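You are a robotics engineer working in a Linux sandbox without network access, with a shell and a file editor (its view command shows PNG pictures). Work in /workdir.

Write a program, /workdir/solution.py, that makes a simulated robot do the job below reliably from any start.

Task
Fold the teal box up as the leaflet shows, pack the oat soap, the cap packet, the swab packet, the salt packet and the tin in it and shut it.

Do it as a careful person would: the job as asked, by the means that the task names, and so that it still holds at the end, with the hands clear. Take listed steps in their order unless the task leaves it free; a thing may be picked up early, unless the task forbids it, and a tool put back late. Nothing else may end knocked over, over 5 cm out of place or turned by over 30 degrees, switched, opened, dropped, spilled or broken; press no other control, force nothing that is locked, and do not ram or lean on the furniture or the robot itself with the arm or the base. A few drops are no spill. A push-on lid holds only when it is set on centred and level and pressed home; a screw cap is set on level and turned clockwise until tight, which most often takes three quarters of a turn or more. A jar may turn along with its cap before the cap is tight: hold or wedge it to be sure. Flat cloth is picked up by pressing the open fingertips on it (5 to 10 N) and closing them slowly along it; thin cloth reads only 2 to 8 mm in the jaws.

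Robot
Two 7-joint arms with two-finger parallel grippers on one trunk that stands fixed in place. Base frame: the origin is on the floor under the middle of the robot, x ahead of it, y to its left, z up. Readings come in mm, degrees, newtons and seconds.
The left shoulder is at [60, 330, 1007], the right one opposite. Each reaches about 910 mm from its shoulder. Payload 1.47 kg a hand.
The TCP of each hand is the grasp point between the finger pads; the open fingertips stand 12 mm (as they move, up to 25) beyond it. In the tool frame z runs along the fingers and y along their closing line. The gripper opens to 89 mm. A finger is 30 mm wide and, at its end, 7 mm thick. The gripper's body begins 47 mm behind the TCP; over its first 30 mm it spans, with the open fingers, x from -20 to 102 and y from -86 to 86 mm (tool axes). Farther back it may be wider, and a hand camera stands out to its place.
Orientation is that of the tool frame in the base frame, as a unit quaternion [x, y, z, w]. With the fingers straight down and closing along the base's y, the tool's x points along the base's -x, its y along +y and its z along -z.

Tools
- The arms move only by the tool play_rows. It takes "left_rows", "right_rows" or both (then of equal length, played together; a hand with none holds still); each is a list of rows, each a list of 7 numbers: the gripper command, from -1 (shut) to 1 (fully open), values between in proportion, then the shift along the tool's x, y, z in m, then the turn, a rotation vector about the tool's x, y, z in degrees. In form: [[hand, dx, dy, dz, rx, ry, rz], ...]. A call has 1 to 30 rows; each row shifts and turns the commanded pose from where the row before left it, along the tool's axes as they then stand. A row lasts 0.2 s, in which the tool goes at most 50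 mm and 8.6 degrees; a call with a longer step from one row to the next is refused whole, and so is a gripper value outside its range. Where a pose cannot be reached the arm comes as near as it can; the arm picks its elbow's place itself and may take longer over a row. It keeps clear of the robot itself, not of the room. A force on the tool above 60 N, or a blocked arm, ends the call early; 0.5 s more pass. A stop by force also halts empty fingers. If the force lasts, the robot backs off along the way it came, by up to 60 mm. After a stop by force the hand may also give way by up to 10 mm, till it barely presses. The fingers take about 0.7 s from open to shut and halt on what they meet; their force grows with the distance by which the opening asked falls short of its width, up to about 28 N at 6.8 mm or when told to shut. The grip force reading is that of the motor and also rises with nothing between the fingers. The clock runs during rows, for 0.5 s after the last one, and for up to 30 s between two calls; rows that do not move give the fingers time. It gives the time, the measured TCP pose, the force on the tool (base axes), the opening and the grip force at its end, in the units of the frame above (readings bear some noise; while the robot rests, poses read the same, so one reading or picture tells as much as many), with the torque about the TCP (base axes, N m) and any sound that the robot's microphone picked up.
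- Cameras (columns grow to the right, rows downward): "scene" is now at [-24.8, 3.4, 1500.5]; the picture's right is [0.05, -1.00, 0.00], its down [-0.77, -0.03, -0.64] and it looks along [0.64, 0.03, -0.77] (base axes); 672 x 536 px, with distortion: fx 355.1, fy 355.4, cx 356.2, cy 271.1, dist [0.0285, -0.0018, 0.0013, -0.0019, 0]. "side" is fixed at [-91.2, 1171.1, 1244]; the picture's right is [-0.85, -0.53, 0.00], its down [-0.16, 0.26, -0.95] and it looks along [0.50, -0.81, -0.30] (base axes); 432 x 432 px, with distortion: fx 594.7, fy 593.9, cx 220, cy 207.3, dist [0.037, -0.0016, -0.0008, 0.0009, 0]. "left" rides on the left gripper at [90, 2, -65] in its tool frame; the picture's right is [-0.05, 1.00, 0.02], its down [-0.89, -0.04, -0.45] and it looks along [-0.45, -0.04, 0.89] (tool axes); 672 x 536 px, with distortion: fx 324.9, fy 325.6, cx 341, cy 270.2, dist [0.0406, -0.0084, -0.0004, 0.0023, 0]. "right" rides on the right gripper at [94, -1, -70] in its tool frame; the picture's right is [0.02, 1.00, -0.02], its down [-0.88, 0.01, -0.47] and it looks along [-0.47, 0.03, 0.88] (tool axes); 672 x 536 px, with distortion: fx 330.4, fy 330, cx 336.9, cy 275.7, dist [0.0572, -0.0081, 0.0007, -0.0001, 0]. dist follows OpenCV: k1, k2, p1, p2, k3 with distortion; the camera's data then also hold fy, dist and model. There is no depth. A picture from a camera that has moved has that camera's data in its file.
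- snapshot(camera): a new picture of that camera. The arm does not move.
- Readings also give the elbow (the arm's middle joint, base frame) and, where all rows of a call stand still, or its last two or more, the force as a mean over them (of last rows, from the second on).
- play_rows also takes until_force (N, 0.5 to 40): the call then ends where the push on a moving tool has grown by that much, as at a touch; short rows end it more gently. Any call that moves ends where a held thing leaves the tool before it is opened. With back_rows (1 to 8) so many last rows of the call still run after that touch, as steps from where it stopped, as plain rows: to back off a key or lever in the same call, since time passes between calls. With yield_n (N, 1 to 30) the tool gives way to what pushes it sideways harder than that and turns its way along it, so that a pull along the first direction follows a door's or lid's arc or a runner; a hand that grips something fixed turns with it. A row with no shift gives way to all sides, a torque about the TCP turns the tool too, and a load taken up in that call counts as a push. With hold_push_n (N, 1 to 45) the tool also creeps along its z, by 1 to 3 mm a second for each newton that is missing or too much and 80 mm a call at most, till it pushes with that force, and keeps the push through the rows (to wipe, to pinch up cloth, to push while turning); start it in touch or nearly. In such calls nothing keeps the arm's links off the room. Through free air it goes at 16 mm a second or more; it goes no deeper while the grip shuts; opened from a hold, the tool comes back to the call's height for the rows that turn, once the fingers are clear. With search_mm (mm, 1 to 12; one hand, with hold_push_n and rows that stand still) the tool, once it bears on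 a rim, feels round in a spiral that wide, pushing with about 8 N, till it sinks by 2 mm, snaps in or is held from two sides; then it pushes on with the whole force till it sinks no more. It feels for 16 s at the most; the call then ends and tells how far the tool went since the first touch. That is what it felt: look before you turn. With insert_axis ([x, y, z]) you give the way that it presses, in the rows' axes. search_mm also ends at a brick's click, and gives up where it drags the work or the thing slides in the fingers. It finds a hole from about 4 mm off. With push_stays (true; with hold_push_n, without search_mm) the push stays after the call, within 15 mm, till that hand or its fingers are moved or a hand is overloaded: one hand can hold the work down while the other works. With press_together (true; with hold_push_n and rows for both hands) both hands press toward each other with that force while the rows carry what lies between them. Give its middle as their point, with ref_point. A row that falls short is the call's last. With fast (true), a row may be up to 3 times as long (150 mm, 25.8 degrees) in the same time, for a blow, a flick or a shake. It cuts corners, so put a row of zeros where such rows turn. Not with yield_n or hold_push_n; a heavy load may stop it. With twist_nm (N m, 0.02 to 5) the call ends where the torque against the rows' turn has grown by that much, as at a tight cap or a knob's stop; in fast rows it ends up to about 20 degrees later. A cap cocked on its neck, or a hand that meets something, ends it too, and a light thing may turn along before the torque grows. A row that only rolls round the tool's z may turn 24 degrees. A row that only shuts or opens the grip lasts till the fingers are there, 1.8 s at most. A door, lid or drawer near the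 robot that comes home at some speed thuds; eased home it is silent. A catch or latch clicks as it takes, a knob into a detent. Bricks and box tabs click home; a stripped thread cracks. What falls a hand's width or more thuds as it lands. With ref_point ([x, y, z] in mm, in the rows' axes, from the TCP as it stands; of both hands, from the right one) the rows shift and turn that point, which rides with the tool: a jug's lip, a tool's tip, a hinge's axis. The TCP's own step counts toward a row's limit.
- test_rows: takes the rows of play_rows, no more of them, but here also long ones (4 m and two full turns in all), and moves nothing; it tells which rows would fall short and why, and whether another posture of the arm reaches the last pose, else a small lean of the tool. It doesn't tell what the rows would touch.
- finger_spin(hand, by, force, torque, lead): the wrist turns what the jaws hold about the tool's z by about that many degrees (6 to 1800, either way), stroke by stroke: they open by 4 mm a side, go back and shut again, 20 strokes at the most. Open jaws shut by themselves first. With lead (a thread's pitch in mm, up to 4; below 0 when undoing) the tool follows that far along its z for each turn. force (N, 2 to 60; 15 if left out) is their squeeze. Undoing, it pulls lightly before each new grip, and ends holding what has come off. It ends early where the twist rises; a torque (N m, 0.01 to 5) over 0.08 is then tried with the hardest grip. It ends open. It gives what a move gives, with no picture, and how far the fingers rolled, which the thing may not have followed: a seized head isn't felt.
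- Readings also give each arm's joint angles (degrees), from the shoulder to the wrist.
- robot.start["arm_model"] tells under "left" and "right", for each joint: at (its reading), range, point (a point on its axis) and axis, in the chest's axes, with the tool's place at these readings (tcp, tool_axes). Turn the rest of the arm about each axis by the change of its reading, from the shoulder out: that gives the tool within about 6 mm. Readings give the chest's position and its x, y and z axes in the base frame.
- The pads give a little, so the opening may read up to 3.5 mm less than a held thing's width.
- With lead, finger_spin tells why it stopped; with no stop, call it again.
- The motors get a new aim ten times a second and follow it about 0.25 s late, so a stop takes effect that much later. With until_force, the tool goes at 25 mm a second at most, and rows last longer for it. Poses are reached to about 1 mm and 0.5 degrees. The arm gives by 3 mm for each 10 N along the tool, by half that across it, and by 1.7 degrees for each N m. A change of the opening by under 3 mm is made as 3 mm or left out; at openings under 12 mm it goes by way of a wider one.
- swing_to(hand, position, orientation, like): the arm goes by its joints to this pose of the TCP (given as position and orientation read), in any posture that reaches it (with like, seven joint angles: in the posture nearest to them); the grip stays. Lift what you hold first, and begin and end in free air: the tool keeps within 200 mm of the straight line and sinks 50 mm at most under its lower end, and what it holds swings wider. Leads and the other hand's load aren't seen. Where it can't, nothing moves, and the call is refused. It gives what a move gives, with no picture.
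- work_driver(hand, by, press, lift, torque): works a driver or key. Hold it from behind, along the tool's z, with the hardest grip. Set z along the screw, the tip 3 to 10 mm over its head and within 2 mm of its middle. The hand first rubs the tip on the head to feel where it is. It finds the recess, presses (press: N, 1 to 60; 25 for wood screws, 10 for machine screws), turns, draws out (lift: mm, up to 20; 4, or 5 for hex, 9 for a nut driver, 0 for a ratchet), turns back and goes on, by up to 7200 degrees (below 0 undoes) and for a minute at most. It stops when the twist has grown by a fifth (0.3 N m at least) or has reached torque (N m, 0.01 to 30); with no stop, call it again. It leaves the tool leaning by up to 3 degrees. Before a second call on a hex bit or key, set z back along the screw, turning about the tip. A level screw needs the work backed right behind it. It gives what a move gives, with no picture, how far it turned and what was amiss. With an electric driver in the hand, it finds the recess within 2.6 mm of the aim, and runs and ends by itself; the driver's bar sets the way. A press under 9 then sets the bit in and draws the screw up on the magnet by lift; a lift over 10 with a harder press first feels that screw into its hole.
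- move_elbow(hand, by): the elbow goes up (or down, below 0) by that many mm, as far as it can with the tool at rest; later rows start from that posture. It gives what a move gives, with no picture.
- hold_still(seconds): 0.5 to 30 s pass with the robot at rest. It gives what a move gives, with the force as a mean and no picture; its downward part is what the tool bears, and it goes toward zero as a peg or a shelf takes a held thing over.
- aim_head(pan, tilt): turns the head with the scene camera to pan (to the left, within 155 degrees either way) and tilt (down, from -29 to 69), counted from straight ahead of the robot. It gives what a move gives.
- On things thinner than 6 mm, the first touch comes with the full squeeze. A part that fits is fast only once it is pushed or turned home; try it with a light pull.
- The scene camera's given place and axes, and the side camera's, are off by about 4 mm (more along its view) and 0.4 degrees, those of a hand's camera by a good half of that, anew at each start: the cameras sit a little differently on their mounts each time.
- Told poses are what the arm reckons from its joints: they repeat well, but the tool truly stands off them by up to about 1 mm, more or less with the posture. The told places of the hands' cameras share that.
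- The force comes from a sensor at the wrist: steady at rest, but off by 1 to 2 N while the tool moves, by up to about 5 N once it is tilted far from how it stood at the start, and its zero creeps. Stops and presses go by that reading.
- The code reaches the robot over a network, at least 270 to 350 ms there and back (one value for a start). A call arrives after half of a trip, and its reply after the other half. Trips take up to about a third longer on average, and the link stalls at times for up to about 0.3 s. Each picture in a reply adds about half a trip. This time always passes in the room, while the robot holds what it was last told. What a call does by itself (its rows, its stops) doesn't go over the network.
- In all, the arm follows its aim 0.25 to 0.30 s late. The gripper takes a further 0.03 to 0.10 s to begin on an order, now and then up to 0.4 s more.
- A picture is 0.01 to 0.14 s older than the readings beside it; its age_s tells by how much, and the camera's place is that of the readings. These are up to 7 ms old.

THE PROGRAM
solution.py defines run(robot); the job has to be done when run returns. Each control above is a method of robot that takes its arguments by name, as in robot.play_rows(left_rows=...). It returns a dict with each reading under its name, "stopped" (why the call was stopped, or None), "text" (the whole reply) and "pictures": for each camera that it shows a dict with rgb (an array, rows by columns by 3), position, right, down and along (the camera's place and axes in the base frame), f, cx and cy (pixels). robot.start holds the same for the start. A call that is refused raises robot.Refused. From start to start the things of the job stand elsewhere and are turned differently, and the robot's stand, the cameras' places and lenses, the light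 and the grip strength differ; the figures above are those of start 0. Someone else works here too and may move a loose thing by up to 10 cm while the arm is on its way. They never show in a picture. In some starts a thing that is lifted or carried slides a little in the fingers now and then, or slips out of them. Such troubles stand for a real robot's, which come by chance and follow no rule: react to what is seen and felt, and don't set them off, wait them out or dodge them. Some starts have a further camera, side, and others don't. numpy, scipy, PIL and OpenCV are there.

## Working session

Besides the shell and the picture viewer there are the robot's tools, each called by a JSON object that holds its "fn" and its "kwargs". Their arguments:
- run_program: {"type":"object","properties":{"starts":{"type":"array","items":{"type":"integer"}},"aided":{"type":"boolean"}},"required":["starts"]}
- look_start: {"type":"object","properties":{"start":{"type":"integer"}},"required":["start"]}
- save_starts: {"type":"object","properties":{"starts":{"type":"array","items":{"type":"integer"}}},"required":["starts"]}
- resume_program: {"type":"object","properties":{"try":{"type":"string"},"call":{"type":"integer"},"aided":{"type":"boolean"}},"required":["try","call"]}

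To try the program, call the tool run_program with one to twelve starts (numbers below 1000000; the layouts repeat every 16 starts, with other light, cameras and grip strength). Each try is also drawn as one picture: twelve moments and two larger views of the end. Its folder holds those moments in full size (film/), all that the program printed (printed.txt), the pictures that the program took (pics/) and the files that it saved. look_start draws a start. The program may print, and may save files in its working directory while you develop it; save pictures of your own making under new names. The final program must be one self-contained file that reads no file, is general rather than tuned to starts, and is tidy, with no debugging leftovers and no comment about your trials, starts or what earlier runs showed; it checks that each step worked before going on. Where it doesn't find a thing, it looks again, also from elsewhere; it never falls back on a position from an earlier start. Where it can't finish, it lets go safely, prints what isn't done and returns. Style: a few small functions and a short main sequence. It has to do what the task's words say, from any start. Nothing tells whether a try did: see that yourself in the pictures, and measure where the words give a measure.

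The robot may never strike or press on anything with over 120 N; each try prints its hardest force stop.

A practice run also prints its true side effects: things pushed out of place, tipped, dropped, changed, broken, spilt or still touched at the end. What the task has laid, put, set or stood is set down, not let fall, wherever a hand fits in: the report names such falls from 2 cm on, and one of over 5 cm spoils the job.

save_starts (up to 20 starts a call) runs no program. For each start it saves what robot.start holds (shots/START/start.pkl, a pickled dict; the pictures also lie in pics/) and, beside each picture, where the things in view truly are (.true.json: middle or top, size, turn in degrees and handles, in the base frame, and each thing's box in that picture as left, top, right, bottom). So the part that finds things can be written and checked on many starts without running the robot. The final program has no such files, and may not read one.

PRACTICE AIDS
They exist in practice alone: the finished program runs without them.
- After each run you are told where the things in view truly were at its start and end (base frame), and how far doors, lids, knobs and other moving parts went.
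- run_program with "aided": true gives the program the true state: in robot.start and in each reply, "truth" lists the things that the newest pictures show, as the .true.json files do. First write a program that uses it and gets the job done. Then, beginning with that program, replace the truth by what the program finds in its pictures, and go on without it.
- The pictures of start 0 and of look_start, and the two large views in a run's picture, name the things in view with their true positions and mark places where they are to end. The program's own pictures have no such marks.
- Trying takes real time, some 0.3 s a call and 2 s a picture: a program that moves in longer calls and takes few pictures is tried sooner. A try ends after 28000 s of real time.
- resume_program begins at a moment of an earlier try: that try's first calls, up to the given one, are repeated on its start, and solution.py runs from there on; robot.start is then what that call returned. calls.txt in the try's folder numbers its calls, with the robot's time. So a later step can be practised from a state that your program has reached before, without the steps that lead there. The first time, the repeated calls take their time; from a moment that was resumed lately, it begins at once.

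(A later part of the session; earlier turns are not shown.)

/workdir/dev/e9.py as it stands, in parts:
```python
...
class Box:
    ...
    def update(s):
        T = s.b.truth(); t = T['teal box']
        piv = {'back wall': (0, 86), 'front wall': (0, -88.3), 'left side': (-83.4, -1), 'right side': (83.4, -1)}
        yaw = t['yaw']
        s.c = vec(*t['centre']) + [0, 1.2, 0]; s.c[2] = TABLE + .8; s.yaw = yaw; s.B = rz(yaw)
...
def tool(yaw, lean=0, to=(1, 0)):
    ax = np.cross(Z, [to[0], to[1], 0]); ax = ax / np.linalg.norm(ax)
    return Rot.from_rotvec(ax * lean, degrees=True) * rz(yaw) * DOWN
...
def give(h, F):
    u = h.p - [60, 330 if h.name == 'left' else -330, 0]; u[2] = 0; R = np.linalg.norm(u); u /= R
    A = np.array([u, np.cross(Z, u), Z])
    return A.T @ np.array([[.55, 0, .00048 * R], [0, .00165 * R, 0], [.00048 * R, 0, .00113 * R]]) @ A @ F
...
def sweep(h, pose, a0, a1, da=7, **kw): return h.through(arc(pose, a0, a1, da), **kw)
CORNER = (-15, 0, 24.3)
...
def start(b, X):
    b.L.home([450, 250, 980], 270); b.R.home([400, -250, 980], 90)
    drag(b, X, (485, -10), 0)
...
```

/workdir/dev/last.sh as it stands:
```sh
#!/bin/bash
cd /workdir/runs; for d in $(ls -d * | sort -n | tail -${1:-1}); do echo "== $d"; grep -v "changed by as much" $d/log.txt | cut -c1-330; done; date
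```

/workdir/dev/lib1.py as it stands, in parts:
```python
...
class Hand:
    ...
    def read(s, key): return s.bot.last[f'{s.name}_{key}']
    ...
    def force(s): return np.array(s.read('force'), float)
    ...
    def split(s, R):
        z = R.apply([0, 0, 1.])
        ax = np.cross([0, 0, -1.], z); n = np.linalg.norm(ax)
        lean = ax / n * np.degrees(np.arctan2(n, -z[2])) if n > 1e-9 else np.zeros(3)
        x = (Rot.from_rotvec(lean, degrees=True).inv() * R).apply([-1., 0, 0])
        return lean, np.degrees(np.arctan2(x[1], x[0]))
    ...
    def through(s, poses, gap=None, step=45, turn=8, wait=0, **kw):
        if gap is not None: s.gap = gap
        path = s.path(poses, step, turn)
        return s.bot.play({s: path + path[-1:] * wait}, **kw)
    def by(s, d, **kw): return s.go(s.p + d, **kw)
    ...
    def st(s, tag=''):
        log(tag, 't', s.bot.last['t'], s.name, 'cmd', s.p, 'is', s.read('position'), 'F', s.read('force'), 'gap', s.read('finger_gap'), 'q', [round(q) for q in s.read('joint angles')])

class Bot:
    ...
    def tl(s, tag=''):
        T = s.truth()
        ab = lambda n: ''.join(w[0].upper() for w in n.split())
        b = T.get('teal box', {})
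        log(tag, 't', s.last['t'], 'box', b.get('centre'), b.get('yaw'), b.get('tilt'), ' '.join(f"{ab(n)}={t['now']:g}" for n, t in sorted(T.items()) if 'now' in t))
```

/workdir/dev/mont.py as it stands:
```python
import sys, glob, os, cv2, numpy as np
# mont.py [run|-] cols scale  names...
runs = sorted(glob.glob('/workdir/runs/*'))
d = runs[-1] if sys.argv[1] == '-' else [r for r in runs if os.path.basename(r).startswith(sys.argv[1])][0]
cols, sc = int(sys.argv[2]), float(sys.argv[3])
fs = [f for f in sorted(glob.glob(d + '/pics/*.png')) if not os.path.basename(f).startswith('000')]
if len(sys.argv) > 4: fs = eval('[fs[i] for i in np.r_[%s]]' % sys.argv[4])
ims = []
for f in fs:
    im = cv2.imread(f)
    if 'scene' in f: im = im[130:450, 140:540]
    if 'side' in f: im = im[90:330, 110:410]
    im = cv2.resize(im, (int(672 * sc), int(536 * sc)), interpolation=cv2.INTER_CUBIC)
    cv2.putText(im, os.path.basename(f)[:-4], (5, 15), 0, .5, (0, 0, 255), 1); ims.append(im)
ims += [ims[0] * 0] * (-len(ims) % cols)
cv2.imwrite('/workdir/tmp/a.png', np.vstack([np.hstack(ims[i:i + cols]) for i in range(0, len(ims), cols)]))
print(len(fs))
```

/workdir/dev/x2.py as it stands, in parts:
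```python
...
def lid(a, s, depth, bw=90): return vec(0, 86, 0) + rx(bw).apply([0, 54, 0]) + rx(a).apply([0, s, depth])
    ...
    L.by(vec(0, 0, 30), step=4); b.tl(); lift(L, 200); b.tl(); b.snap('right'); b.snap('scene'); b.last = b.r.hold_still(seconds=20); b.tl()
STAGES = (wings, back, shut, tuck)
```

View /workdir/tmp/a.png

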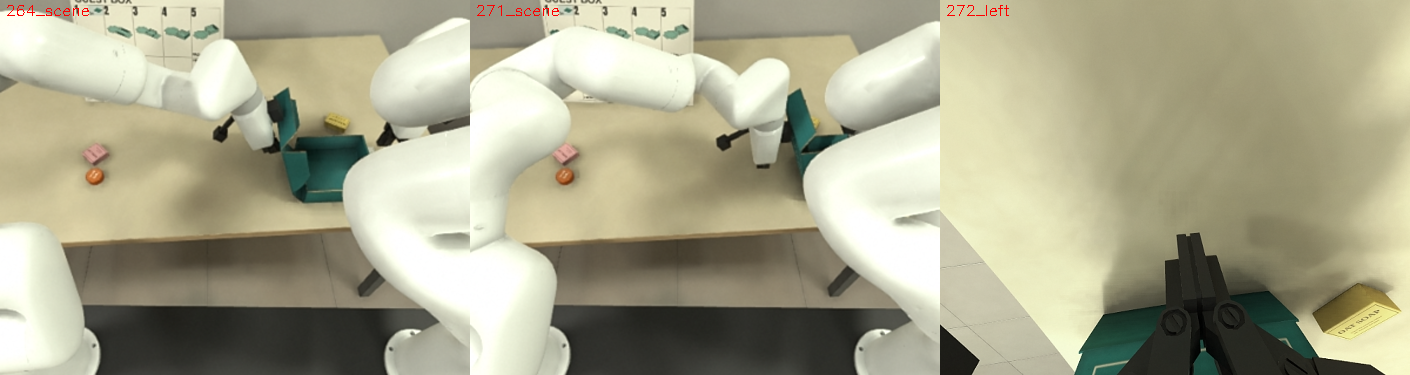

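```bash
cd /workdir && grep " 525.0" runs/055_start12/calls.txt; cp dev/x2.py dev/close055.py
python3 - <<'EOF'
s=open('dev/x2.py').read()
s=s.replace("STAGES = (wings, back, shut, tuck)",'''def more(b, X):
    L, R = b.L, b.R
    Rt = tool(90, 30, (0, -1))
    R.through([X.pose((0, -130, 75), Rt), X.pose((0, -91, 62), Rt), X.pose((0, -91, 54), Rt)], step=15); R.st()
    for i in range(2): R.by(-give(R, 10 * Z - R.force()), step=4, wait=1)
    R.st(); b.tl(); X.update()
    def pose(a): return X.pose(lid(a, 106 + (a - 90) / 10, -1), tool(270, 25, (0, 1)), CORNER)
    sweep(L, pose, 128, 149, 4); b.tl(); R.st()
    R.by(give(R, R.force() * 1.3), step=6); R.through([X.pose((0, -160, 75), Rt), X.pose((0, -160, 160), tool(90, 8, (0, -1)))], step=25); b.tl(); X.update()
STAGES = (more, tuck)''')
open('dev/x2.py','w').write(s)
EOF
cat dev/lib1.py dev/e9.py dev/x2.py > solution.py
```

```text
208 525.0 s play_rows
```

{"fn": "resume_program", "kwargs": {"try": "055_start12", "call": 208, "aided": true}}

```text
start 12: the program ran to its end; ended at 596 s after 29 calls; force stops 0; side effects: none; picture: runs/056_start12/film.png
truly, at the start (base frame, mm): teal box middle [436.0, -2.0, 747.0], turned 2.0 degrees; oat soap middle [665.0, -271.0, 756.0], turned 60.0 degrees; teal box inside top [436.0, -1.0, 748.0], turned 2.0 degrees; cap packet middle [547.0, 392.0, 755.0], turned 48.0 degrees; swab packet middle [532.0, -316.0, 755.0], turned 29.0 degrees; salt packet middle [751.0, -38.0, 755.0], turned 144.0 degrees; tin middle [474.0, 375.0, 755.0], turned 161.0 degrees; teal box inner wall middle [440.0, -175.0, 747.0], turned to -0.0 degrees (shut 90.0, open 0.0); teal box right front ear middle [549.0, -113.0, 747.0], turned to -0.0 degrees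 (shut 90.0, open 0.0); teal box wall top middle [440.0, -146.0, 747.0], turned to -0.0 degrees (shut 90.0, open 0.0); teal box front wall middle [439.0, -116.0, 747.0], turned to -0.0 degrees (shut 90.0, open 0.0); teal box lid middle [430.0, 222.0, 747.0], turned to 0.0 degrees (shut 90.0, open 0.0); teal box back wall middle [433.0, 112.0, 747.0], turned to -0.0 degrees (shut 90.0, open 0.0); teal box left lid wing middle [328.0, 224.0, 747.0], turned to 0.0 degrees (shut 90.0, open 0.0); teal box right lid wing middle [531.0, 229.0, 747.0], turned to 0.0 degrees (shut 90.0, open 0.0); teal box right side middle [546.0, 1.0, 747.0], turned to -0.0 degrees (shut 90.0, open 0.0)
truly, at the end (base frame, mm): teal box middle [486.0, -92.0, 747.0], turned 0.0 degrees; oat soap middle [665.0, -271.0, 756.0], turned 60.0 degrees; cap packet middle [547.0, 392.0, 755.0], turned 48.0 degrees; swab packet middle [532.0, -316.0, 755.0], turned 29.0 degrees; salt packet middle [751.0, -38.0, 755.0], turned 144.0 degrees; tin middle [474.0, 375.0, 755.0], turned 161.0 degrees; teal box wall top middle [486.0, -177.0, 801.0], turned to 93.5 degrees (shut 90.0, open 0.0); teal box front wall middle [486.0, -180.0, 774.0], turned to 89.5 degrees (shut 90.0, open 0.0); teal box inner wall middle [486.0, -174.0, 774.0], turned to 85.7 degrees (shut 90.0, open 0.0); teal box lid flap middle [486.0, -171.0, 772.0], turned to 85.7 degrees (shut 90.0, open 0.0); teal box lid middle [486.0, -87.0, 798.0], turned to 94.2 degrees (shut 90.0, open 0.0); teal box right lid wing middle [564.0, -89.0, 776.0], turned to 95.8 degrees (shut 90.0, open 0.0); teal box left lid wing middle [408.0, -90.0, 776.0], turned to 95.5 degrees (shut 90.0, open 0.0); teal box right side middle [570.0, -92.0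, 774.0], turned to 89.5 degrees (shut 90.0, open 0.0); teal box left side middle [402.0, -93.0, 774.0], turned to 89.5 degrees (shut 90.0, open 0.0); teal box back wall middle [485.0, -4.0, 774.0], turned to 87.9 degrees (shut 90.0, open 0.0)
truly, parts that move: teal box inner wall turns from 90 (shut) to 0 (open) degrees: -0 at the start, -0 to 88.4 on the way, 85.7 at the end; teal box right front ear turns from 90 (shut) to 0 (open) degrees: -0 at the start, -0 to -0 on the way, -0 at the end; teal box wall top turns from 90 (shut) to 0 (open) degrees: -0 at the start, -0 to 93.7 on the way, 93.5 at the end; teal box front wall turns from 90 (shut) to 0 (open) degrees: -0 at the start, -0 to 89.5 on the way, 89.5 at the end; teal box lid turns from 90 (shut) to 0 (open) degrees: 0 at the start, -1.4 to 94.2 on the way, 94.2 at the end; teal box back wall turns from 90 (shut) to 0 (open) degrees: -0 at the start, -0.5 to 90.5 on the way, 87.9 at the end; teal box left lid wing turns from 90 (shut) to 0 (open) degrees: 0 at the start, 0 to 167.3 on the way, 95.5 at the end; teal box right lid wing turns from 90 (shut) to 0 (open) degrees: 0 at the start, 0 to 96.2 on the way, 95.8 at the end
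```

```bash
cd /workdir && dev/last.sh | sed 's/ gap .*//; s/FW=89.5 //; s/[LR]S=89.. //g; s/[LR]FE=89.6 //g' | cut -c1-150 && python3 dev/mont.py - 3 0.7
```

```text
== 056_start12
 t 528.3 right cmd [ 487. -191.  822.] is [487.2, -190.7, 822.4] F [0.0, -0.8, 1.2]
 t 531.1 right cmd [ 485.1 -192.2  817.2] is [487.1, -191.7, 821.5] F [0.0, -0.1, 9.4]
 t 531.1 box [487.0, -91.0, 747.0] 0.0 0 BW=90.4 IW=85.7 LBE=90 LLW=95.5 L=33.7 LF=50.5 RLW=96.1 WT=93.5
 t 533.3 box [487.0, -92.0, 747.0] 0.0 0 BW=90.4 IW=85.7 LBE=90 LLW=95.5 L=58.5 LF=50.5 RLW=96.1 WT=93.5
 t 533.3 right cmd [ 485.1 -192.2  817.2] is [487.1, -191.7, 821.5] F [0.0, -0.1, 9.5]
 t 536.9 box [487.0, -92.0, 747.0] 0.0 0 BW=90.4 IW=85.7 LBE=90 LLW=95.5 L=58.4 LF=50.5 RLW=96.1 WT=93.5
=== done more 536.9
 t 540.4 box [486.0, -81.0, 747.0] 1.0 0 BW=90.4 IW=85.7 LBE=90 LLW=95.5 L=62.1 LF=58 RLW=96.1 WT=93.5
 t 540.4 right cmd [ 487.  -190.4  884. ] is [487.6, -189.9, 883.8] F [0.0, -0.4, 0.2]
 t 543.8 box [487.0, -81.0, 747.0] 1.0 0 BW=90.3 IW=85.7 LBE=89.8 LLW=95.5 L=61.9 LF=57.8 RLW=96.1 WT=93.5
 t 545.5 box [487.0, -90.0, 747.0] 1.0 0 BW=90.4 IW=85.7 LBE=90 LLW=95.5 L=59 LF=74.4 RLW=96.1 WT=93.5
 t 545.5 left cmd [487.   15.3 813.9] is [487.3, 15.4, 813.6] F [-0.3, 0.9, 0.0]
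(152, 90, 88) t 547.2 right cmd [ 487.  -184.2  873.4] is [487.3, -184.1, 873.8] F [0.2, -1.3, 0.4]
 t 547.2 box [487.0, -90.0, 747.0] 1.0 0 BW=90.2 IW=85.7 LBE=89.8 LLW=95.5 L=60.8 LF=90.4 RLW=96.1 WT=93.5
(156, 100, 88) t 548.9 right cmd [ 487.  -182.2  859.9] is [487.6, -182.0, 859.9] F [0.3, -1.5, 0.5]
 t 548.9 box [487.0, -90.0, 747.0] 1.0 0 BW=90.2 IW=85.7 LBE=89.8 LLW=95.5 L=64.8 LF=100 RLW=96.1 WT=93.5
(162, 100, 88) t 550.5 right cmd [ 487.  -185.1  842.9] is [487.5, -185.4, 843.0] F [0.5, -1.4, 0.3]
 t 550.5 box [487.0, -90.0, 747.0] 1.0 0 BW=90.3 IW=85.7 LBE=89.8 LLW=95.5 L=70.7 LF=99.8 RLW=96.1 WT=93.5
(167, 98, 88) t 552.2 right cmd [ 487.  -187.4  828.7] is [486.9, -186.9, 828.6] F [0.2, -1.3, 0.4]
 t 552.2 box [487.0, -90.0, 747.0] 1.0 0 BW=90.3 IW=85.7 LBE=89.8 LLW=95.5 L=75.7 LF=99.2 RLW=96.1 WT=93.5
 t 556.2 box [486.0, -89.0, 747.0] 1.0 0 BW=86.9 IW=85.7 LBE=89.5 LLW=95.5 L=79.3 LF=93.3 RLW=96 RS=89.5
 t 558.9 box [487.0, -89.0, 747.0] 1.0 0 BW=87.1 IW=85.7 LBE=89.5 LLW=95.5 L=81.3 LF=93.3 RLW=95.9 RS=89.5
 t 558.9 left cmd [487.  -83.  845.8] is [485.7, -82.4, 844.4] F [0.3, -0.5, 0.4]
 t 561.1 box [487.0, -89.0, 747.0] 1.0 0 BW=87.1 IW=85.7 LBE=89.5 LLW=95.5 L=81.3 LF=93.3 RLW=95.9 RS=89.5
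174 t 563.0 left cmd [487. -90. 836.] is [486.4, -89.3, 834.8] F [0.0, -0.3, 0.2]
 t 563.0 box [487.0, -92.0, 747.0] 0.0 0 BW=87.5 IW=85.7 LBE=89.5 LLW=95.5 L=87.2 LF=91.3 RLW=95.8 RS=89.5
178 t 564.5 left cmd [487.  -93.4 829.9] is [486.5, -92.9, 829.5] F [-0.1, -0.6, 0.8]
 t 564.5 box [487.0, -93.0, 747.0] 0.0 0 BW=87.7 IW=85.7 LBE=89.5 LLW=95.5 L=90.5 LF=89.1 RLW=95.8 RS=89.5
182 t 566.0 left cmd [487.  -94.8 822.6] is [486.9, -94.7, 823.3] F [-0.4, 0.4, 2.8]
 t 566.0 box [487.0, -93.0, 747.0] 0.0 0 BW=88.2 IW=85.7 LBE=89.9 LLW=95.5 L=93.9 LF=86 RLW=95.8 RS=89.5
 t 570.1 left cmd [486.3 -94.1 821. ] is [486.8, -94.4, 823.2] F [0.5, -0.3, 4.5]
 t 570.1 box [487.0, -93.0, 747.0] 0.0 0 BW=87.9 IW=85.7 LBE=89.5 LLW=95.5 L=94.2 LF=85.7 RLW=95.8 RS=89.5
 t 572.6 box [486.0, -92.0, 747.0] 0.0 0 BW=87.9 IW=85.7 LBE=89.5 LLW=95.5 L=94.2 LF=85.7 RLW=95.8 RS=89.5
 t 574.0 box [486.0, -92.0, 747.0] 0.0 0 BW=87.9 IW=85.7 LBE=89.5 LLW=95.5 L=94.2 LF=85.7 RLW=95.8 RS=89.5
 t 595.8 box [486.0, -92.0, 747.0] 0.0 0 BW=87.9 IW=85.7 LLW=95.5 L=94.2 LF=85.7 RLW=95.8 WT=93.5
=== done tuck 595.8
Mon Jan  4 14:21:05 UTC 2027
5
```

View /workdir/tmp/a.png

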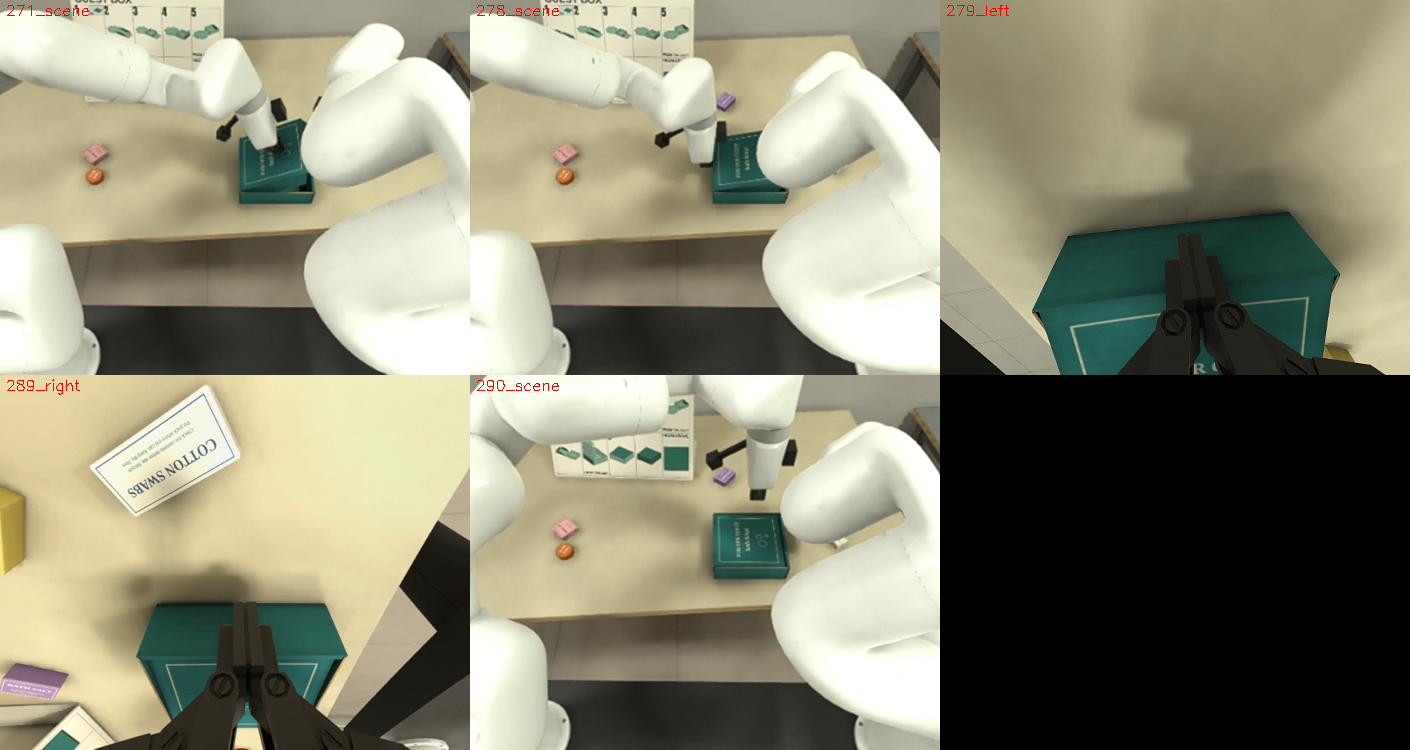

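```bash
cd /workdir && cp dev/x2.py dev/close056.py
python3 - <<'EOF'
import pickle, json, glob, numpy as np
for s in range(16):
    d=pickle.load(open(f'shots/{s}/start.pkl','rb'))
    T={}
    for f in glob.glob(f'shots/{s}/pics/*.true.json'):
        J=json.load(open(f))
        for t in (J if isinstance(J,list) else J.get('things',[])): T[t['name']]=t
    if s==0: print(T['tin'], list(T))
    print(s, 'L',np.round(d['left_position']),'R',np.round(d['right_position']), ' '.join(f"{n.split()[0]}{[int(v) for v in t['centre'][:2]]}/{int(t['yaw'])}" for n,t in T.items() if n in('teal box','tin','oat soap','cap packet','swab packet','salt packet') or 'leaf' in n))
EOF
```

```text
{'name': 'tin', 'centre': [596.0, -233.0, 752.0], 'size': [42.0, 42.0, 19.0], 'yaw': 86.0, 'tilt': 0, 'foot_top_z': [743.0, 762.0], 'box': [37, 314, 78, 345]} ['teal box', 'oat soap', 'teal box inside', 'cap packet', 'swab packet', 'salt packet', 'tin', 'teal box left lid wing', 'teal box lid', 'teal box left back ear', 'teal box lid flap', 'teal box back wall', 'teal box right lid wing', 'teal box right back ear', 'teal box left side', 'teal box right side']
0 L [ 420.  193. 1067.] R [ 445. -674. 1026.] teal[584, 24]/27 oat[700, 462]/68 cap[617, -381]/-132 swab[457, 432]/65 salt[766, -243]/56 tin[596, -233]/86
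1 L [ 463.   -2. 1009.] R [ 389. -333. 1087.] teal[609, -215]/-15 oat[825, 206]/73 cap[539, -588]/-31 swab[454, -450]/98 salt[597, 237]/-133 tin[754, -457]/-32
2 L [505. 222. 985.] R [ 589. -270.  971.] teal[537, -25]/31 oat[438, 391]/14 cap[702, -275]/3 swab[844, -213]/38 salt[504, -289]/47 tin[569, 358]/-33
3 L [ 440.  143. 1052.] R [ 462. -267.  982.] teal[446, -73]/-21 oat[381, -348]/174 cap[494, 341]/-98 swab[567, -319]/68 salt[652, 328]/-27 tin[627, -388]/-40
4 L [557.   8. 973.] R [ 430. -420. 1018.] teal[592, -180]/9 oat[724, 234]/-143 cap[424, -362]/85 swab[567, 217]/88 salt[560, -439]/28 tin[611, -552]/-173
5 L [ 433.  163. 1012.] R [ 411. -214. 1074.] teal[491, 7]/-21 oat[637, -168]/4 cap[588, -345]/9 swab[476, -343]/18 salt[478, 422]/35 tin[700, 376]/157
6 L [ 411.  212. 1037.] R [ 463. -213. 1045.] teal[436, 95]/148 oat[443, 344]/109 cap[556, 359]/-136 swab[576, -490]/170 salt[702, -255]/19 tin[408, -312]/176
7 L [ 394.  242. 1072.] R [ 452.  -99. 1018.] teal[589, 94]/-5 oat[426, 431]/139 cap[753, 486]/140 swab[857, -94]/34 salt[691, -251]/-17 tin[517, -165]/-168
8 L [ 437.  152. 1034.] R [ 493. -232.  998.] teal[576, -74]/16 oat[600, -467]/-50 cap[456, -390]/-156 swab[830, 393]/108 salt[698, -293]/106 tin[624, 461]/-101
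9 L [ 373.  119. 1078.] R [ 406. -223. 1041.] teal[449, -39]/-33 oat[455, 338]/-133 cap[406, -273]/86 swab[621, -317]/-74 salt[375, 253]/125 tin[541, -389]/123
10 L [ 510.   19. 1057.] R [ 443. -314. 1042.] teal[622, -184]/43 oat[512, -521]/0 cap[481, -383]/-131 swab[717, 244]/-178 salt[537, -452]/-37 tin[617, 216]/167
11 L [ 505.   98. 1020.] R [ 500. -317.  996.] teal[623, -165]/-11 oat[715, -483]/41 cap[649, 335]/110 swab[434, -415]/84 salt[518, 259]/-10 tin[492, -392]/41
12 L [ 421.  192. 1085.] R [ 548. -259.  999.] teal[436, -2]/2 oat[665, -271]/60 cap[547, 392]/48 swab[532, -316]/29 salt[751, -38]/144 tin[474, 375]/161
13 L [435. 159. 994.] R [ 409. -217. 1070.] teal[440, 8]/14 oat[486, -340]/-137 cap[366, -318]/-11 swab[604, -259]/96 salt[518, 385]/-41 tin[381, 299]/75
14 L [483.  81. 975.] R [ 453. -379. 1011.] teal[544, -126]/3 oat[416, -421]/135 cap[542, -418]/0 swab[804, 201]/-177 salt[411, 268]/91 tin[647, -289]/-101
15 L [ 445.  128. 1000.] R [ 460. -273. 1013.] teal[593, -50]/29 oat[484, 389]/43 cap[708, -395]/-154 swab[813, 369]/36 salt[781, -259]/-27 tin[514, -382]/158
```

{"fn": "save_starts", "kwargs": {"starts": [16,22,26,28,42,58]}}

```text
shots/16: start.pkl, pics/000_scene.true.json, pics/000_right.true.json, pics/000_left.true.json, pics/000_side.true.json
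shots/22: start.pkl, pics/000_scene.true.json, pics/000_right.true.json, pics/000_left.true.json, pics/000_side.true.json
shots/26: start.pkl, pics/000_scene.true.json, pics/000_right.true.json, pics/000_left.true.json, pics/000_side.true.json
shots/28: start.pkl, pics/000_scene.true.json, pics/000_right.true.json, pics/000_left.true.json, pics/000_side.true.json
shots/42: start.pkl, pics/000_scene.true.json, pics/000_right.true.json, pics/000_left.true.json, pics/000_side.true.json
shots/58: start.pkl, pics/000_scene.true.json, pics/000_right.true.json, pics/000_left.true.json, pics/000_side.true.json
```

```bash
cd /workdir && python3 - <<'EOF'
import pickle, json, glob, numpy as np, cv2
ims=[]
for s in (0,16,6,22,10,26,42,58,12,28):
    d=pickle.load(open(f'shots/{s}/start.pkl','rb'))
    T={}
    for f in glob.glob(f'shots/{s}/pics/*.true.json'):
        J=json.load(open(f))
        for t in (J if isinstance(J,list) else J.get('things',[])): T[t['name']]=t
    print(s, 'L',np.round(d['left_position']), ' '.join(f"{n.split()[0]}{[int(v) for v in t['centre']]}/{int(t['yaw'])}" for n,t in T.items() if n in('teal box','tin','oat soap')), T['tin']['size'], T['oat soap']['size'], T['teal box']['size'])
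for s in range(16):
    d=pickle.load(open(f'shots/{s}/start.pkl','rb'))
    im=d['pictures']['scene']['rgb'][40:460,:,::-1].copy(); cv2.putText(im,str(s),(5,25),0,1,(0,0,255),2); ims.append(cv2.resize(im,None,fx=.7,fy=.7,interpolation=cv2.INTER_AREA))
cv2.imwrite('tmp/a.png',np.vstack([np.hstack(ims[i:i+4]) for i in range(0,16,4)]))
EOF
```

```text
0 L [ 420.  193. 1067.] teal[584, 24, 744]/27 oat[700, 462, 752]/68 tin[596, -233, 752]/86 [42.0, 42.0, 19.0] [59.0, 40.0, 19.0] [167.0, 174.0, 2.0]
16 L [ 407.  220. 1029.] teal[584, 24, 744]/27 oat[700, 462, 752]/68 tin[596, -233, 752]/86 [42.0, 42.0, 19.0] [59.0, 40.0, 19.0] [167.0, 174.0, 2.0]
6 L [ 411.  212. 1037.] teal[436, 95, 739]/148 oat[443, 344, 748]/109 tin[408, -312, 748]/176 [44.0, 44.0, 20.0] [63.0, 43.0, 20.0] [167.0, 174.0, 2.0]
22 L [ 425.  183. 1068.] teal[436, 95, 739]/148 oat[443, 344, 748]/109 tin[408, -312, 748]/176 [44.0, 44.0, 20.0] [63.0, 43.0, 20.0] [167.0, 174.0, 2.0]
10 L [ 510.   19. 1057.] teal[622, -184, 745]/43 oat[512, -521, 754]/0 tin[617, 216, 754]/167 [47.0, 47.0, 19.0] [65.0, 44.0, 19.0] [167.0, 174.0, 2.0]
26 L [ 388.   52. 1074.] teal[622, -184, 745]/43 oat[512, -521, 754]/0 tin[617, 216, 754]/167 [47.0, 47.0, 19.0] [65.0, 44.0, 19.0] [167.0, 174.0, 2.0]
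42 L [ 514.   78. 1077.] teal[622, -184, 745]/43 oat[512, -521, 754]/0 tin[617, 216, 754]/167 [47.0, 47.0, 19.0] [65.0, 44.0, 19.0] [167.0, 174.0, 2.0]
58 L [ 526.   20. 1024.] teal[622, -183, 745]/43 oat[512, -520, 754]/0 tin[617, 217, 754]/167 [47.0, 47.0, 19.0] [65.0, 44.0, 19.0] [167.0, 174.0, 2.0]
12 L [ 421.  192. 1085.] teal[436, -2, 747]/2 oat[665, -271, 756]/60 tin[474, 375, 755]/161 [43.0, 43.0, 18.0] [62.0, 42.0, 21.0] [167.0, 174.0, 2.0]
28 L [ 472.  250. 1020.] teal[436, -2, 747]/2 oat[665, -271, 756]/60 tin[474, 375, 755]/161 [43.0, 43.0, 18.0] [62.0, 42.0, 21.0] [167.0, 174.0, 2.0]
```

View /workdir/tmp/a.png

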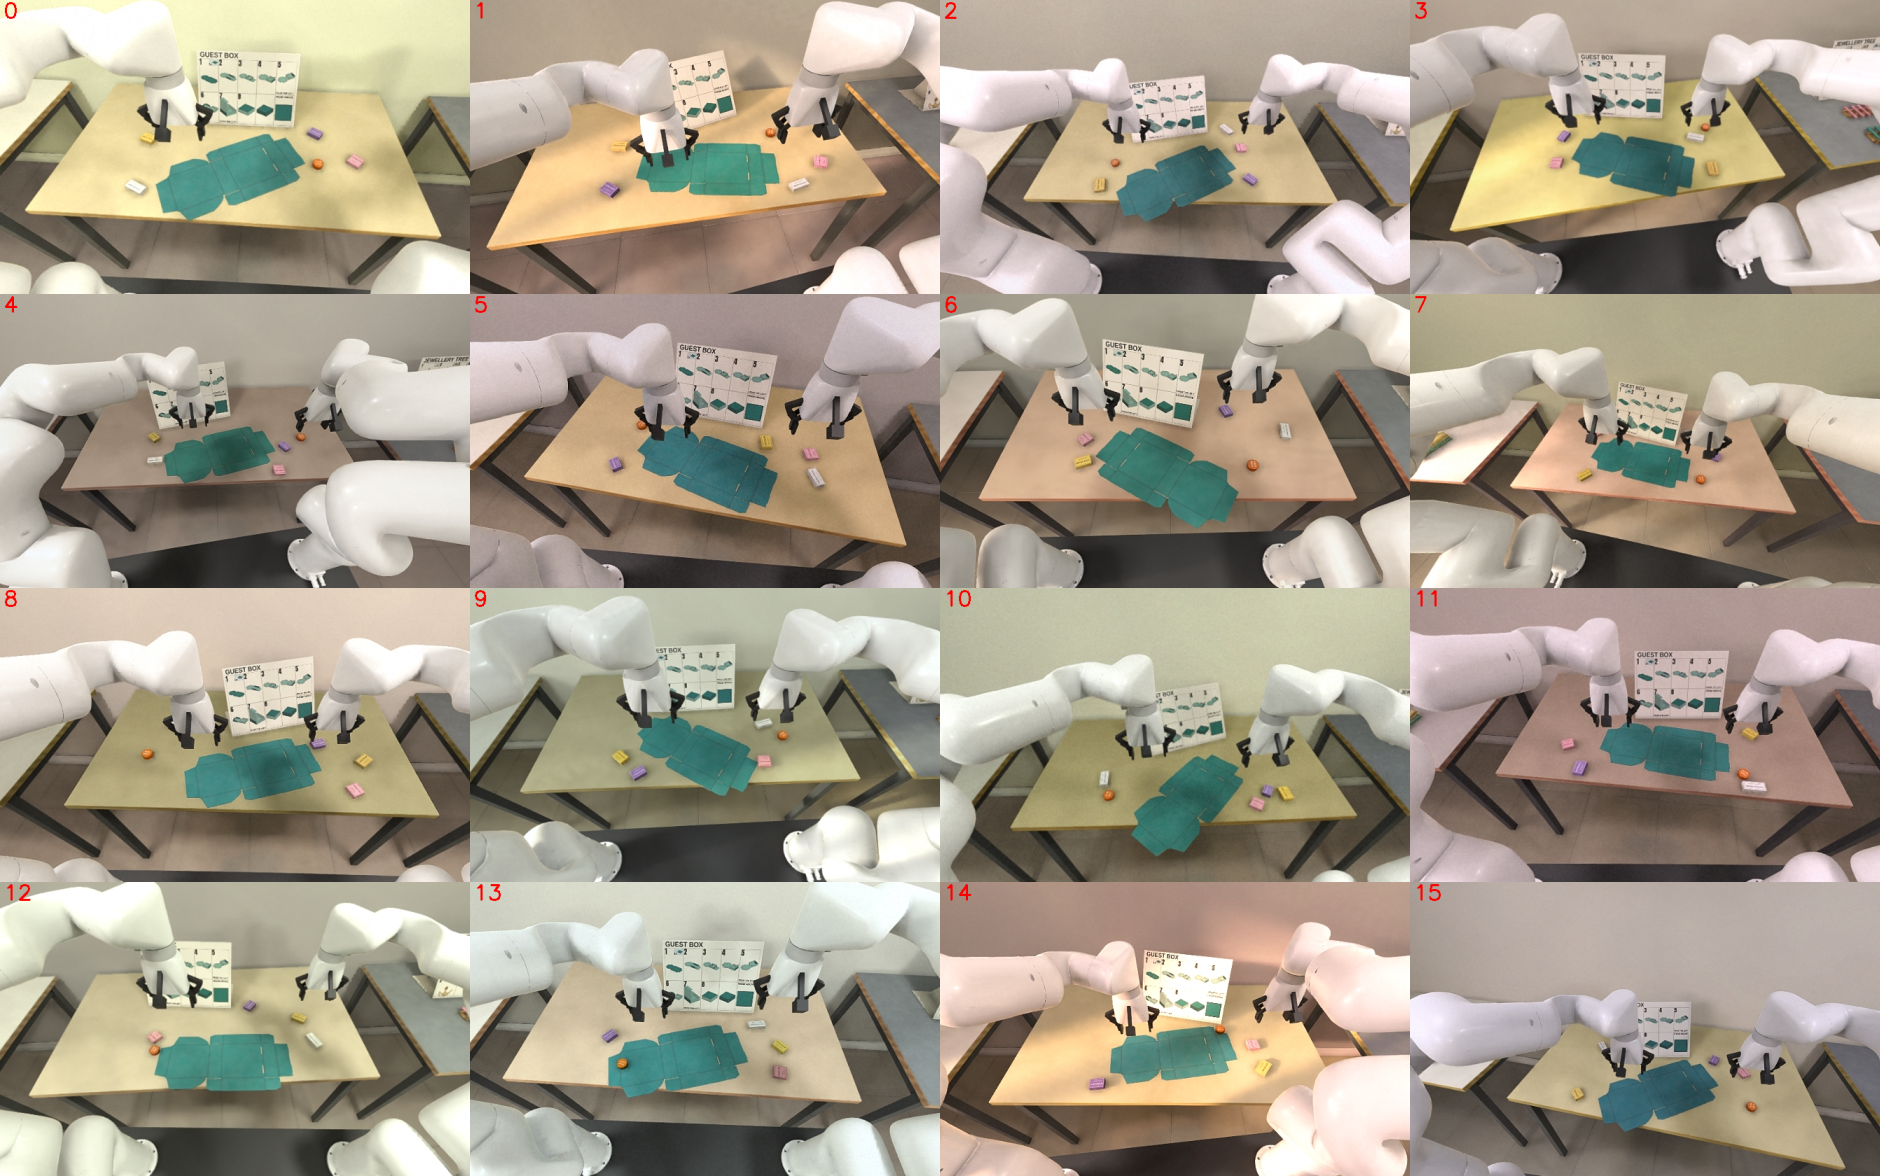

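```bash
mkdir -p /workdir/src && cd /workdir && cat > src/1_core.py <<'EOF'
"""Fold the teal box, pack the five things in it and shut it.

Lengths are in mm, angles in degrees and forces in newtons. The box frame has its
origin in the middle of the box's floor, x pointing away from the robot and y towards
the lid. One hand pins the card while the other folds it: the "front" hand works at the
front wall's end of the blank, the "rear" hand at the lid's end.
"""
from collections import namedtuple

import cv2
import numpy as np
from scipy.optimize import least_squares
from scipy.spatial.transform import Rotation as Rot


class Trouble(Exception):
    """A step did not work out."""


def vec(*values):
    return np.array(values, float)


def ray(angle):
    return vec(np.cos(np.radians(angle)), np.sin(np.radians(angle)))


def bearing(v):
    return float(np.degrees(np.arctan2(v[1], v[0])))


def nearest(angle, to, period=360):
    return to + (angle - to + period / 2) % period - period / 2


def spin(axis, angle):
    return Rot.from_rotvec(np.multiply(axis, angle), degrees=True)


def steps(start, end, size):
    return np.linspace(start, end, 2 + int(abs(end - start) / size))


def blend(keys, count):
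    """Rows of numbers that lead through the keys in so many steps each."""
    return [row for a, b in zip(keys, keys[1:]) for row in np.linspace(a, b, count + 1)[1:]]


# ---------------------------------------------------------------- arms

UP = vec(0, 0, 1)
TIP = vec(0, 0, 24.3)       # middle of the shut fingers' end, in the tool frame
TOE = vec(15, 0, 24.3)      # its edge on the camera's side
HEEL = vec(-15, 0, 24.3)    # its other edge
LENS = vec(92, 0, -67)
LENS_TILT = 27
FAST, SLOW = 45, 11         # mm a row, in free air and near things

# The tool, turned by `turn`, has its point `at` on `point`; it gets there at `pace`.
Pose = namedtuple('Pose', 'point turn at gap pace', defaults=(TIP, 0, SLOW))


def tool(heading, lean=0, towards=0):
    """Fingers down, the camera on the side `heading`, the wrist leaning `towards`."""
    return spin(vec(*ray(towards + 90), 0), lean) * spin(UP, heading) * spin((1, 0, 0), 180)


def lean_and_heading(turn):
    shaft = -turn.apply(UP)
    lean = vec(*ray(bearing(shaft) + 90), 0) * np.degrees(np.arccos(np.clip(shaft[2], -1, 1)))
    return lean, bearing((spin(lean, -1) * turn).apply((1, 0, 0)))


def finger_length(gap):
    return float(np.interp(gap, (0, 11, 22, 44, 67, 89), (24.3, 25.1, 24.9, 23.3, 19.2, 12)))


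class Arm:
    """One arm, with the pose that it was last told to take."""

    def __init__(self, rig, name):
        self.rig, self.name = rig, name
        self.side = 1 if name == 'left' else -1
        self.shoulder = vec(60, 330 * self.side, 1007)
        self.gap = self.read('finger_gap')
        self.sync()

    def read(self, key):
        return self.rig.reply[f'{self.name}_{key}']

    def force(self):
        return vec(*self.read('force'))

    def where(self, at=TIP):
        return self.read('position') + Rot.from_quat(self.read('orientation')).apply(at)

    def sync(self):
        self.tcp, self.turn = vec(*self.read('position')), Rot.from_quat(self.read('orientation'))

    def stretch(self, tcp, turn):
        """Distance from the shoulder to the wrist's bending joint."""
        offset = turn.inv().apply(tcp - self.shoulder) - 247 * UP
        return np.hypot(np.hypot(*offset[:2]) - 76, offset[2])

    def resolve(self, pose):
        """TCP and turn for a pose, leaning towards the shoulder where the reach needs it."""
        axis = vec(*ray(bearing(pose.point - self.shoulder) - 90), 0)
        for lean in np.arange(0, 45, .5):
            turn = spin(axis, lean) * pose.turn
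            tcp = pose.point - turn.apply(pose.at)
            if self.stretch(tcp, turn) < 637:
                break
        return tcp, turn

    def route(self, poses):
        """The poses, filled in to one (tcp, turn, gap) a row."""
        forearm = self.where(-247 * UP) - self.read('elbow')
        tcp, (lean, heading) = self.tcp, lean_and_heading(self.turn)
        heading = nearest(heading, bearing(forearm) + self.side * self.read('joint angles')[6])
        route = []
        for pose in poses:
            goal, turn = self.resolve(pose)
            to_lean, to_heading = lean_and_heading(turn)
            to_heading = nearest(to_heading, heading)
            if abs(to_heading - heading) > 40:    # go round the way that the wrist allows
                to_heading = nearest(to_heading, bearing(goal - self.shoulder) - 10 * self.side)
            swing = np.hypot(np.linalg.norm(to_lean - lean), to_heading - heading)
            count = int(max(np.linalg.norm(goal - tcp) / pose.pace, swing / 7.2)) + 1
            for f in np.arange(1, count + 1) / count:
                turn = spin(lean + f * (to_lean - lean), 1) * tool(heading + f * (to_heading - heading))
                route.append((tcp + f * (goal - tcp), turn, pose.gap))
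            tcp, lean, heading = goal, to_lean, to_heading
        return route

    def row(self, tcp, turn, gap):
        shift = self.turn.inv().apply(tcp - self.tcp) / 1000
        roll = (self.turn.inv() * turn).as_rotvec(degrees=True)
        self.tcp, self.turn, self.gap = tcp, turn, gap
        return [float(v) for v in (np.clip(gap / 44.4 - 1, -1, 1), *shift, *roll)]

    def moved(self, shift=0, **changes):
        """The present pose, shifted."""
        return Pose(self.tcp + shift, self.turn, 0 * UP, self.gap)._replace(**changes)

    def follow(self, *poses, **options):
        return self.rig.follow({self: poses}, **options)

    def give(self, force):
        """How far the arm yields to a force on the tool."""
        out = self.tcp - self.shoulder
        span, axes = np.hypot(*out[:2]), spin(UP, bearing(out))
        compliance = vec((550, 0, .48 * span), (0, 1.65 * span, 0), (.48 * span, 0, 1.13 * span))
        return axes.apply(compliance @ axes.inv().apply(force) / 1000)

    def press(self, newtons):
        """Bear down on what is under the fingers."""
        for _ in range(5):
            self.follow(self.moved(-self.give(newtons * UP - self.force()), pace=5))
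            if self.force()[2] > .8 * newtons:
                return
        raise Trouble('the fingers found nothing to press on')

    def settle(self, pose):
        """Go to a pose in free air by the joints, with the elbow up."""
        tcp, turn = self.resolve(pose)
        out = bearing(tcp - self.shoulder)
        roll = nearest(lean_and_heading(turn)[1] - out, -10 * self.side)
        self.rig.reply = self.rig.robot.swing_to(
            hand=self.name, position=tcp.tolist(), orientation=turn.as_quat().tolist(),
            like=[-self.side * out, 0, 0, 115, 0, 65, self.side * roll])
        self.rig.wait()
        self.sync()

    def park(self):
        self.settle(Pose(vec(330, 560 * self.side, 1050), tool(0)))


class Rig:
    """The robot, with its latest readings."""

    def __init__(self, robot):
        self.robot = robot
        self.wait()
        self.arms = self.left, self.right = Arm(self, 'left'), Arm(self, 'right')
        self.clicks = 0
        self.mount_errors = {name: np.zeros(6) for name in ('left', 'right', 'scene')}

    def wait(self, seconds=.5):
        self.reply = self.robot.hold_still(seconds=seconds)

    def follow(self, plans, dwell=0, **options):
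        """Lead arms through their poses together. Tells whether a wanted touch ended it."""
        routes = {arm: arm.route(poses) for arm, poses in plans.items()}
        count = max(map(len, routes.values())) + int(dwell * 5)
        for first in range(0, count, 30):
            part = range(first, min(count, first + 30))
            rows = {f'{arm.name}_rows': [arm.row(*route[min(i, len(route) - 1)]) for i in part]
                    for arm, route in routes.items()}
            self.reply = self.robot.play_rows(**rows, **options)
            self.clicks += self.reply['text'].count('click')
            stop = self.reply['stopped']
            if stop or 'out of reach' in self.reply['text']:
                for arm in self.arms if stop else routes:
                    arm.sync()
                if stop and 'until_force' in options:
                    return True
                raise Trouble(stop or 'a pose is out of reach')
        return False

    def look(self, camera):
        picture = self.robot.snapshot(camera=camera)['pictures'][camera]
        return View(picture, self.mount_errors[camera])
EOF
cat > dev/survey.py <<'EOF'
import pickle
LOG = open('log.txt', 'w')
def log(*a): print(*a, file=LOG, flush=True)
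np.set_printoptions(suppress=True, precision=1, linewidth=200)
def run(robot):
    rig = Rig(robot); data = []; T = {}
    def snap(cam, tag):
        r = robot.snapshot(camera=cam)
        data.append(dict(tag=tag, cam=cam, pic=r['pictures'][cam], reply={k: v for k, v in rig.reply.items() if k not in ('pictures',)}))
    def tr():
        for t in rig.reply.get('truth', []):
            if t['name'] in T and np.linalg.norm(vec(*t.get('centre', [0])) - T[t['name']].get('centre', [0])) > 3: log('MOVED', rig.reply['t'], t['name'], T[t['name']]['centre'], t['centre'])
            T[t['name']] = t
        if data and 'truth' not in data[-1]: data[-1]['truth'] = dict(T)
    for a in rig.arms: a.park(); log(rig.reply['t'], a.tcp, a.read('joint angles'))
    rig.reply = robot.aim_head(pan=0, tilt=52)
    snap('scene', 'scene'); rig.wait(); tr()
    c = vec(*T['teal box']['centre']); c[:2] += 75 * ray(T['teal box']['yaw'] + 90)
    def lookout(p, h, heading): return Pose(p + h * UP, tool(heading, LENS_TILT, heading + 180), LENS, 89, FAST)
    for a in rig.arms:
        try:
            for hd in (90 * a.side, -90 * a.side):
                a.follow(Pose(vec(min(c[0], 560), c[1] + 90 * np.sign(hd), c[2] + 380), tool(hd), LENS, 89, FAST)); tr(); snap(a.name, 'blank'); log(rig.reply['t'], a.tcp, a.read('joint angles'))
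            for n in ('oat soap', 'cap packet', 'swab packet', 'salt packet', 'tin'):
                p = vec(*T[n]['centre'])
                if p[1] * a.side > 0:
                    out = bearing(p - a.shoulder)
                    if p[0] > 640: pose = Pose(p - 130 * vec(*ray(out), 0) + 250 * UP, tool(out, 40, out + 180), LENS, 89, FAST)
                    else: pose = Pose(p + 90 * UP, tool(out), TIP, 89, FAST)
                    a.follow(pose); tr(); snap(a.name, n); log(n, rig.reply['t'], a.tcp, a.read('joint angles'))
        except Trouble as e: log('TROUBLE', e, rig.reply['text'][:300])
        a.park(); tr()
    pickle.dump(data, open('survey.pkl', 'wb'))
EOF
cat src/1_core.py dev/survey.py > solution.py
```

```text
(no output)
```

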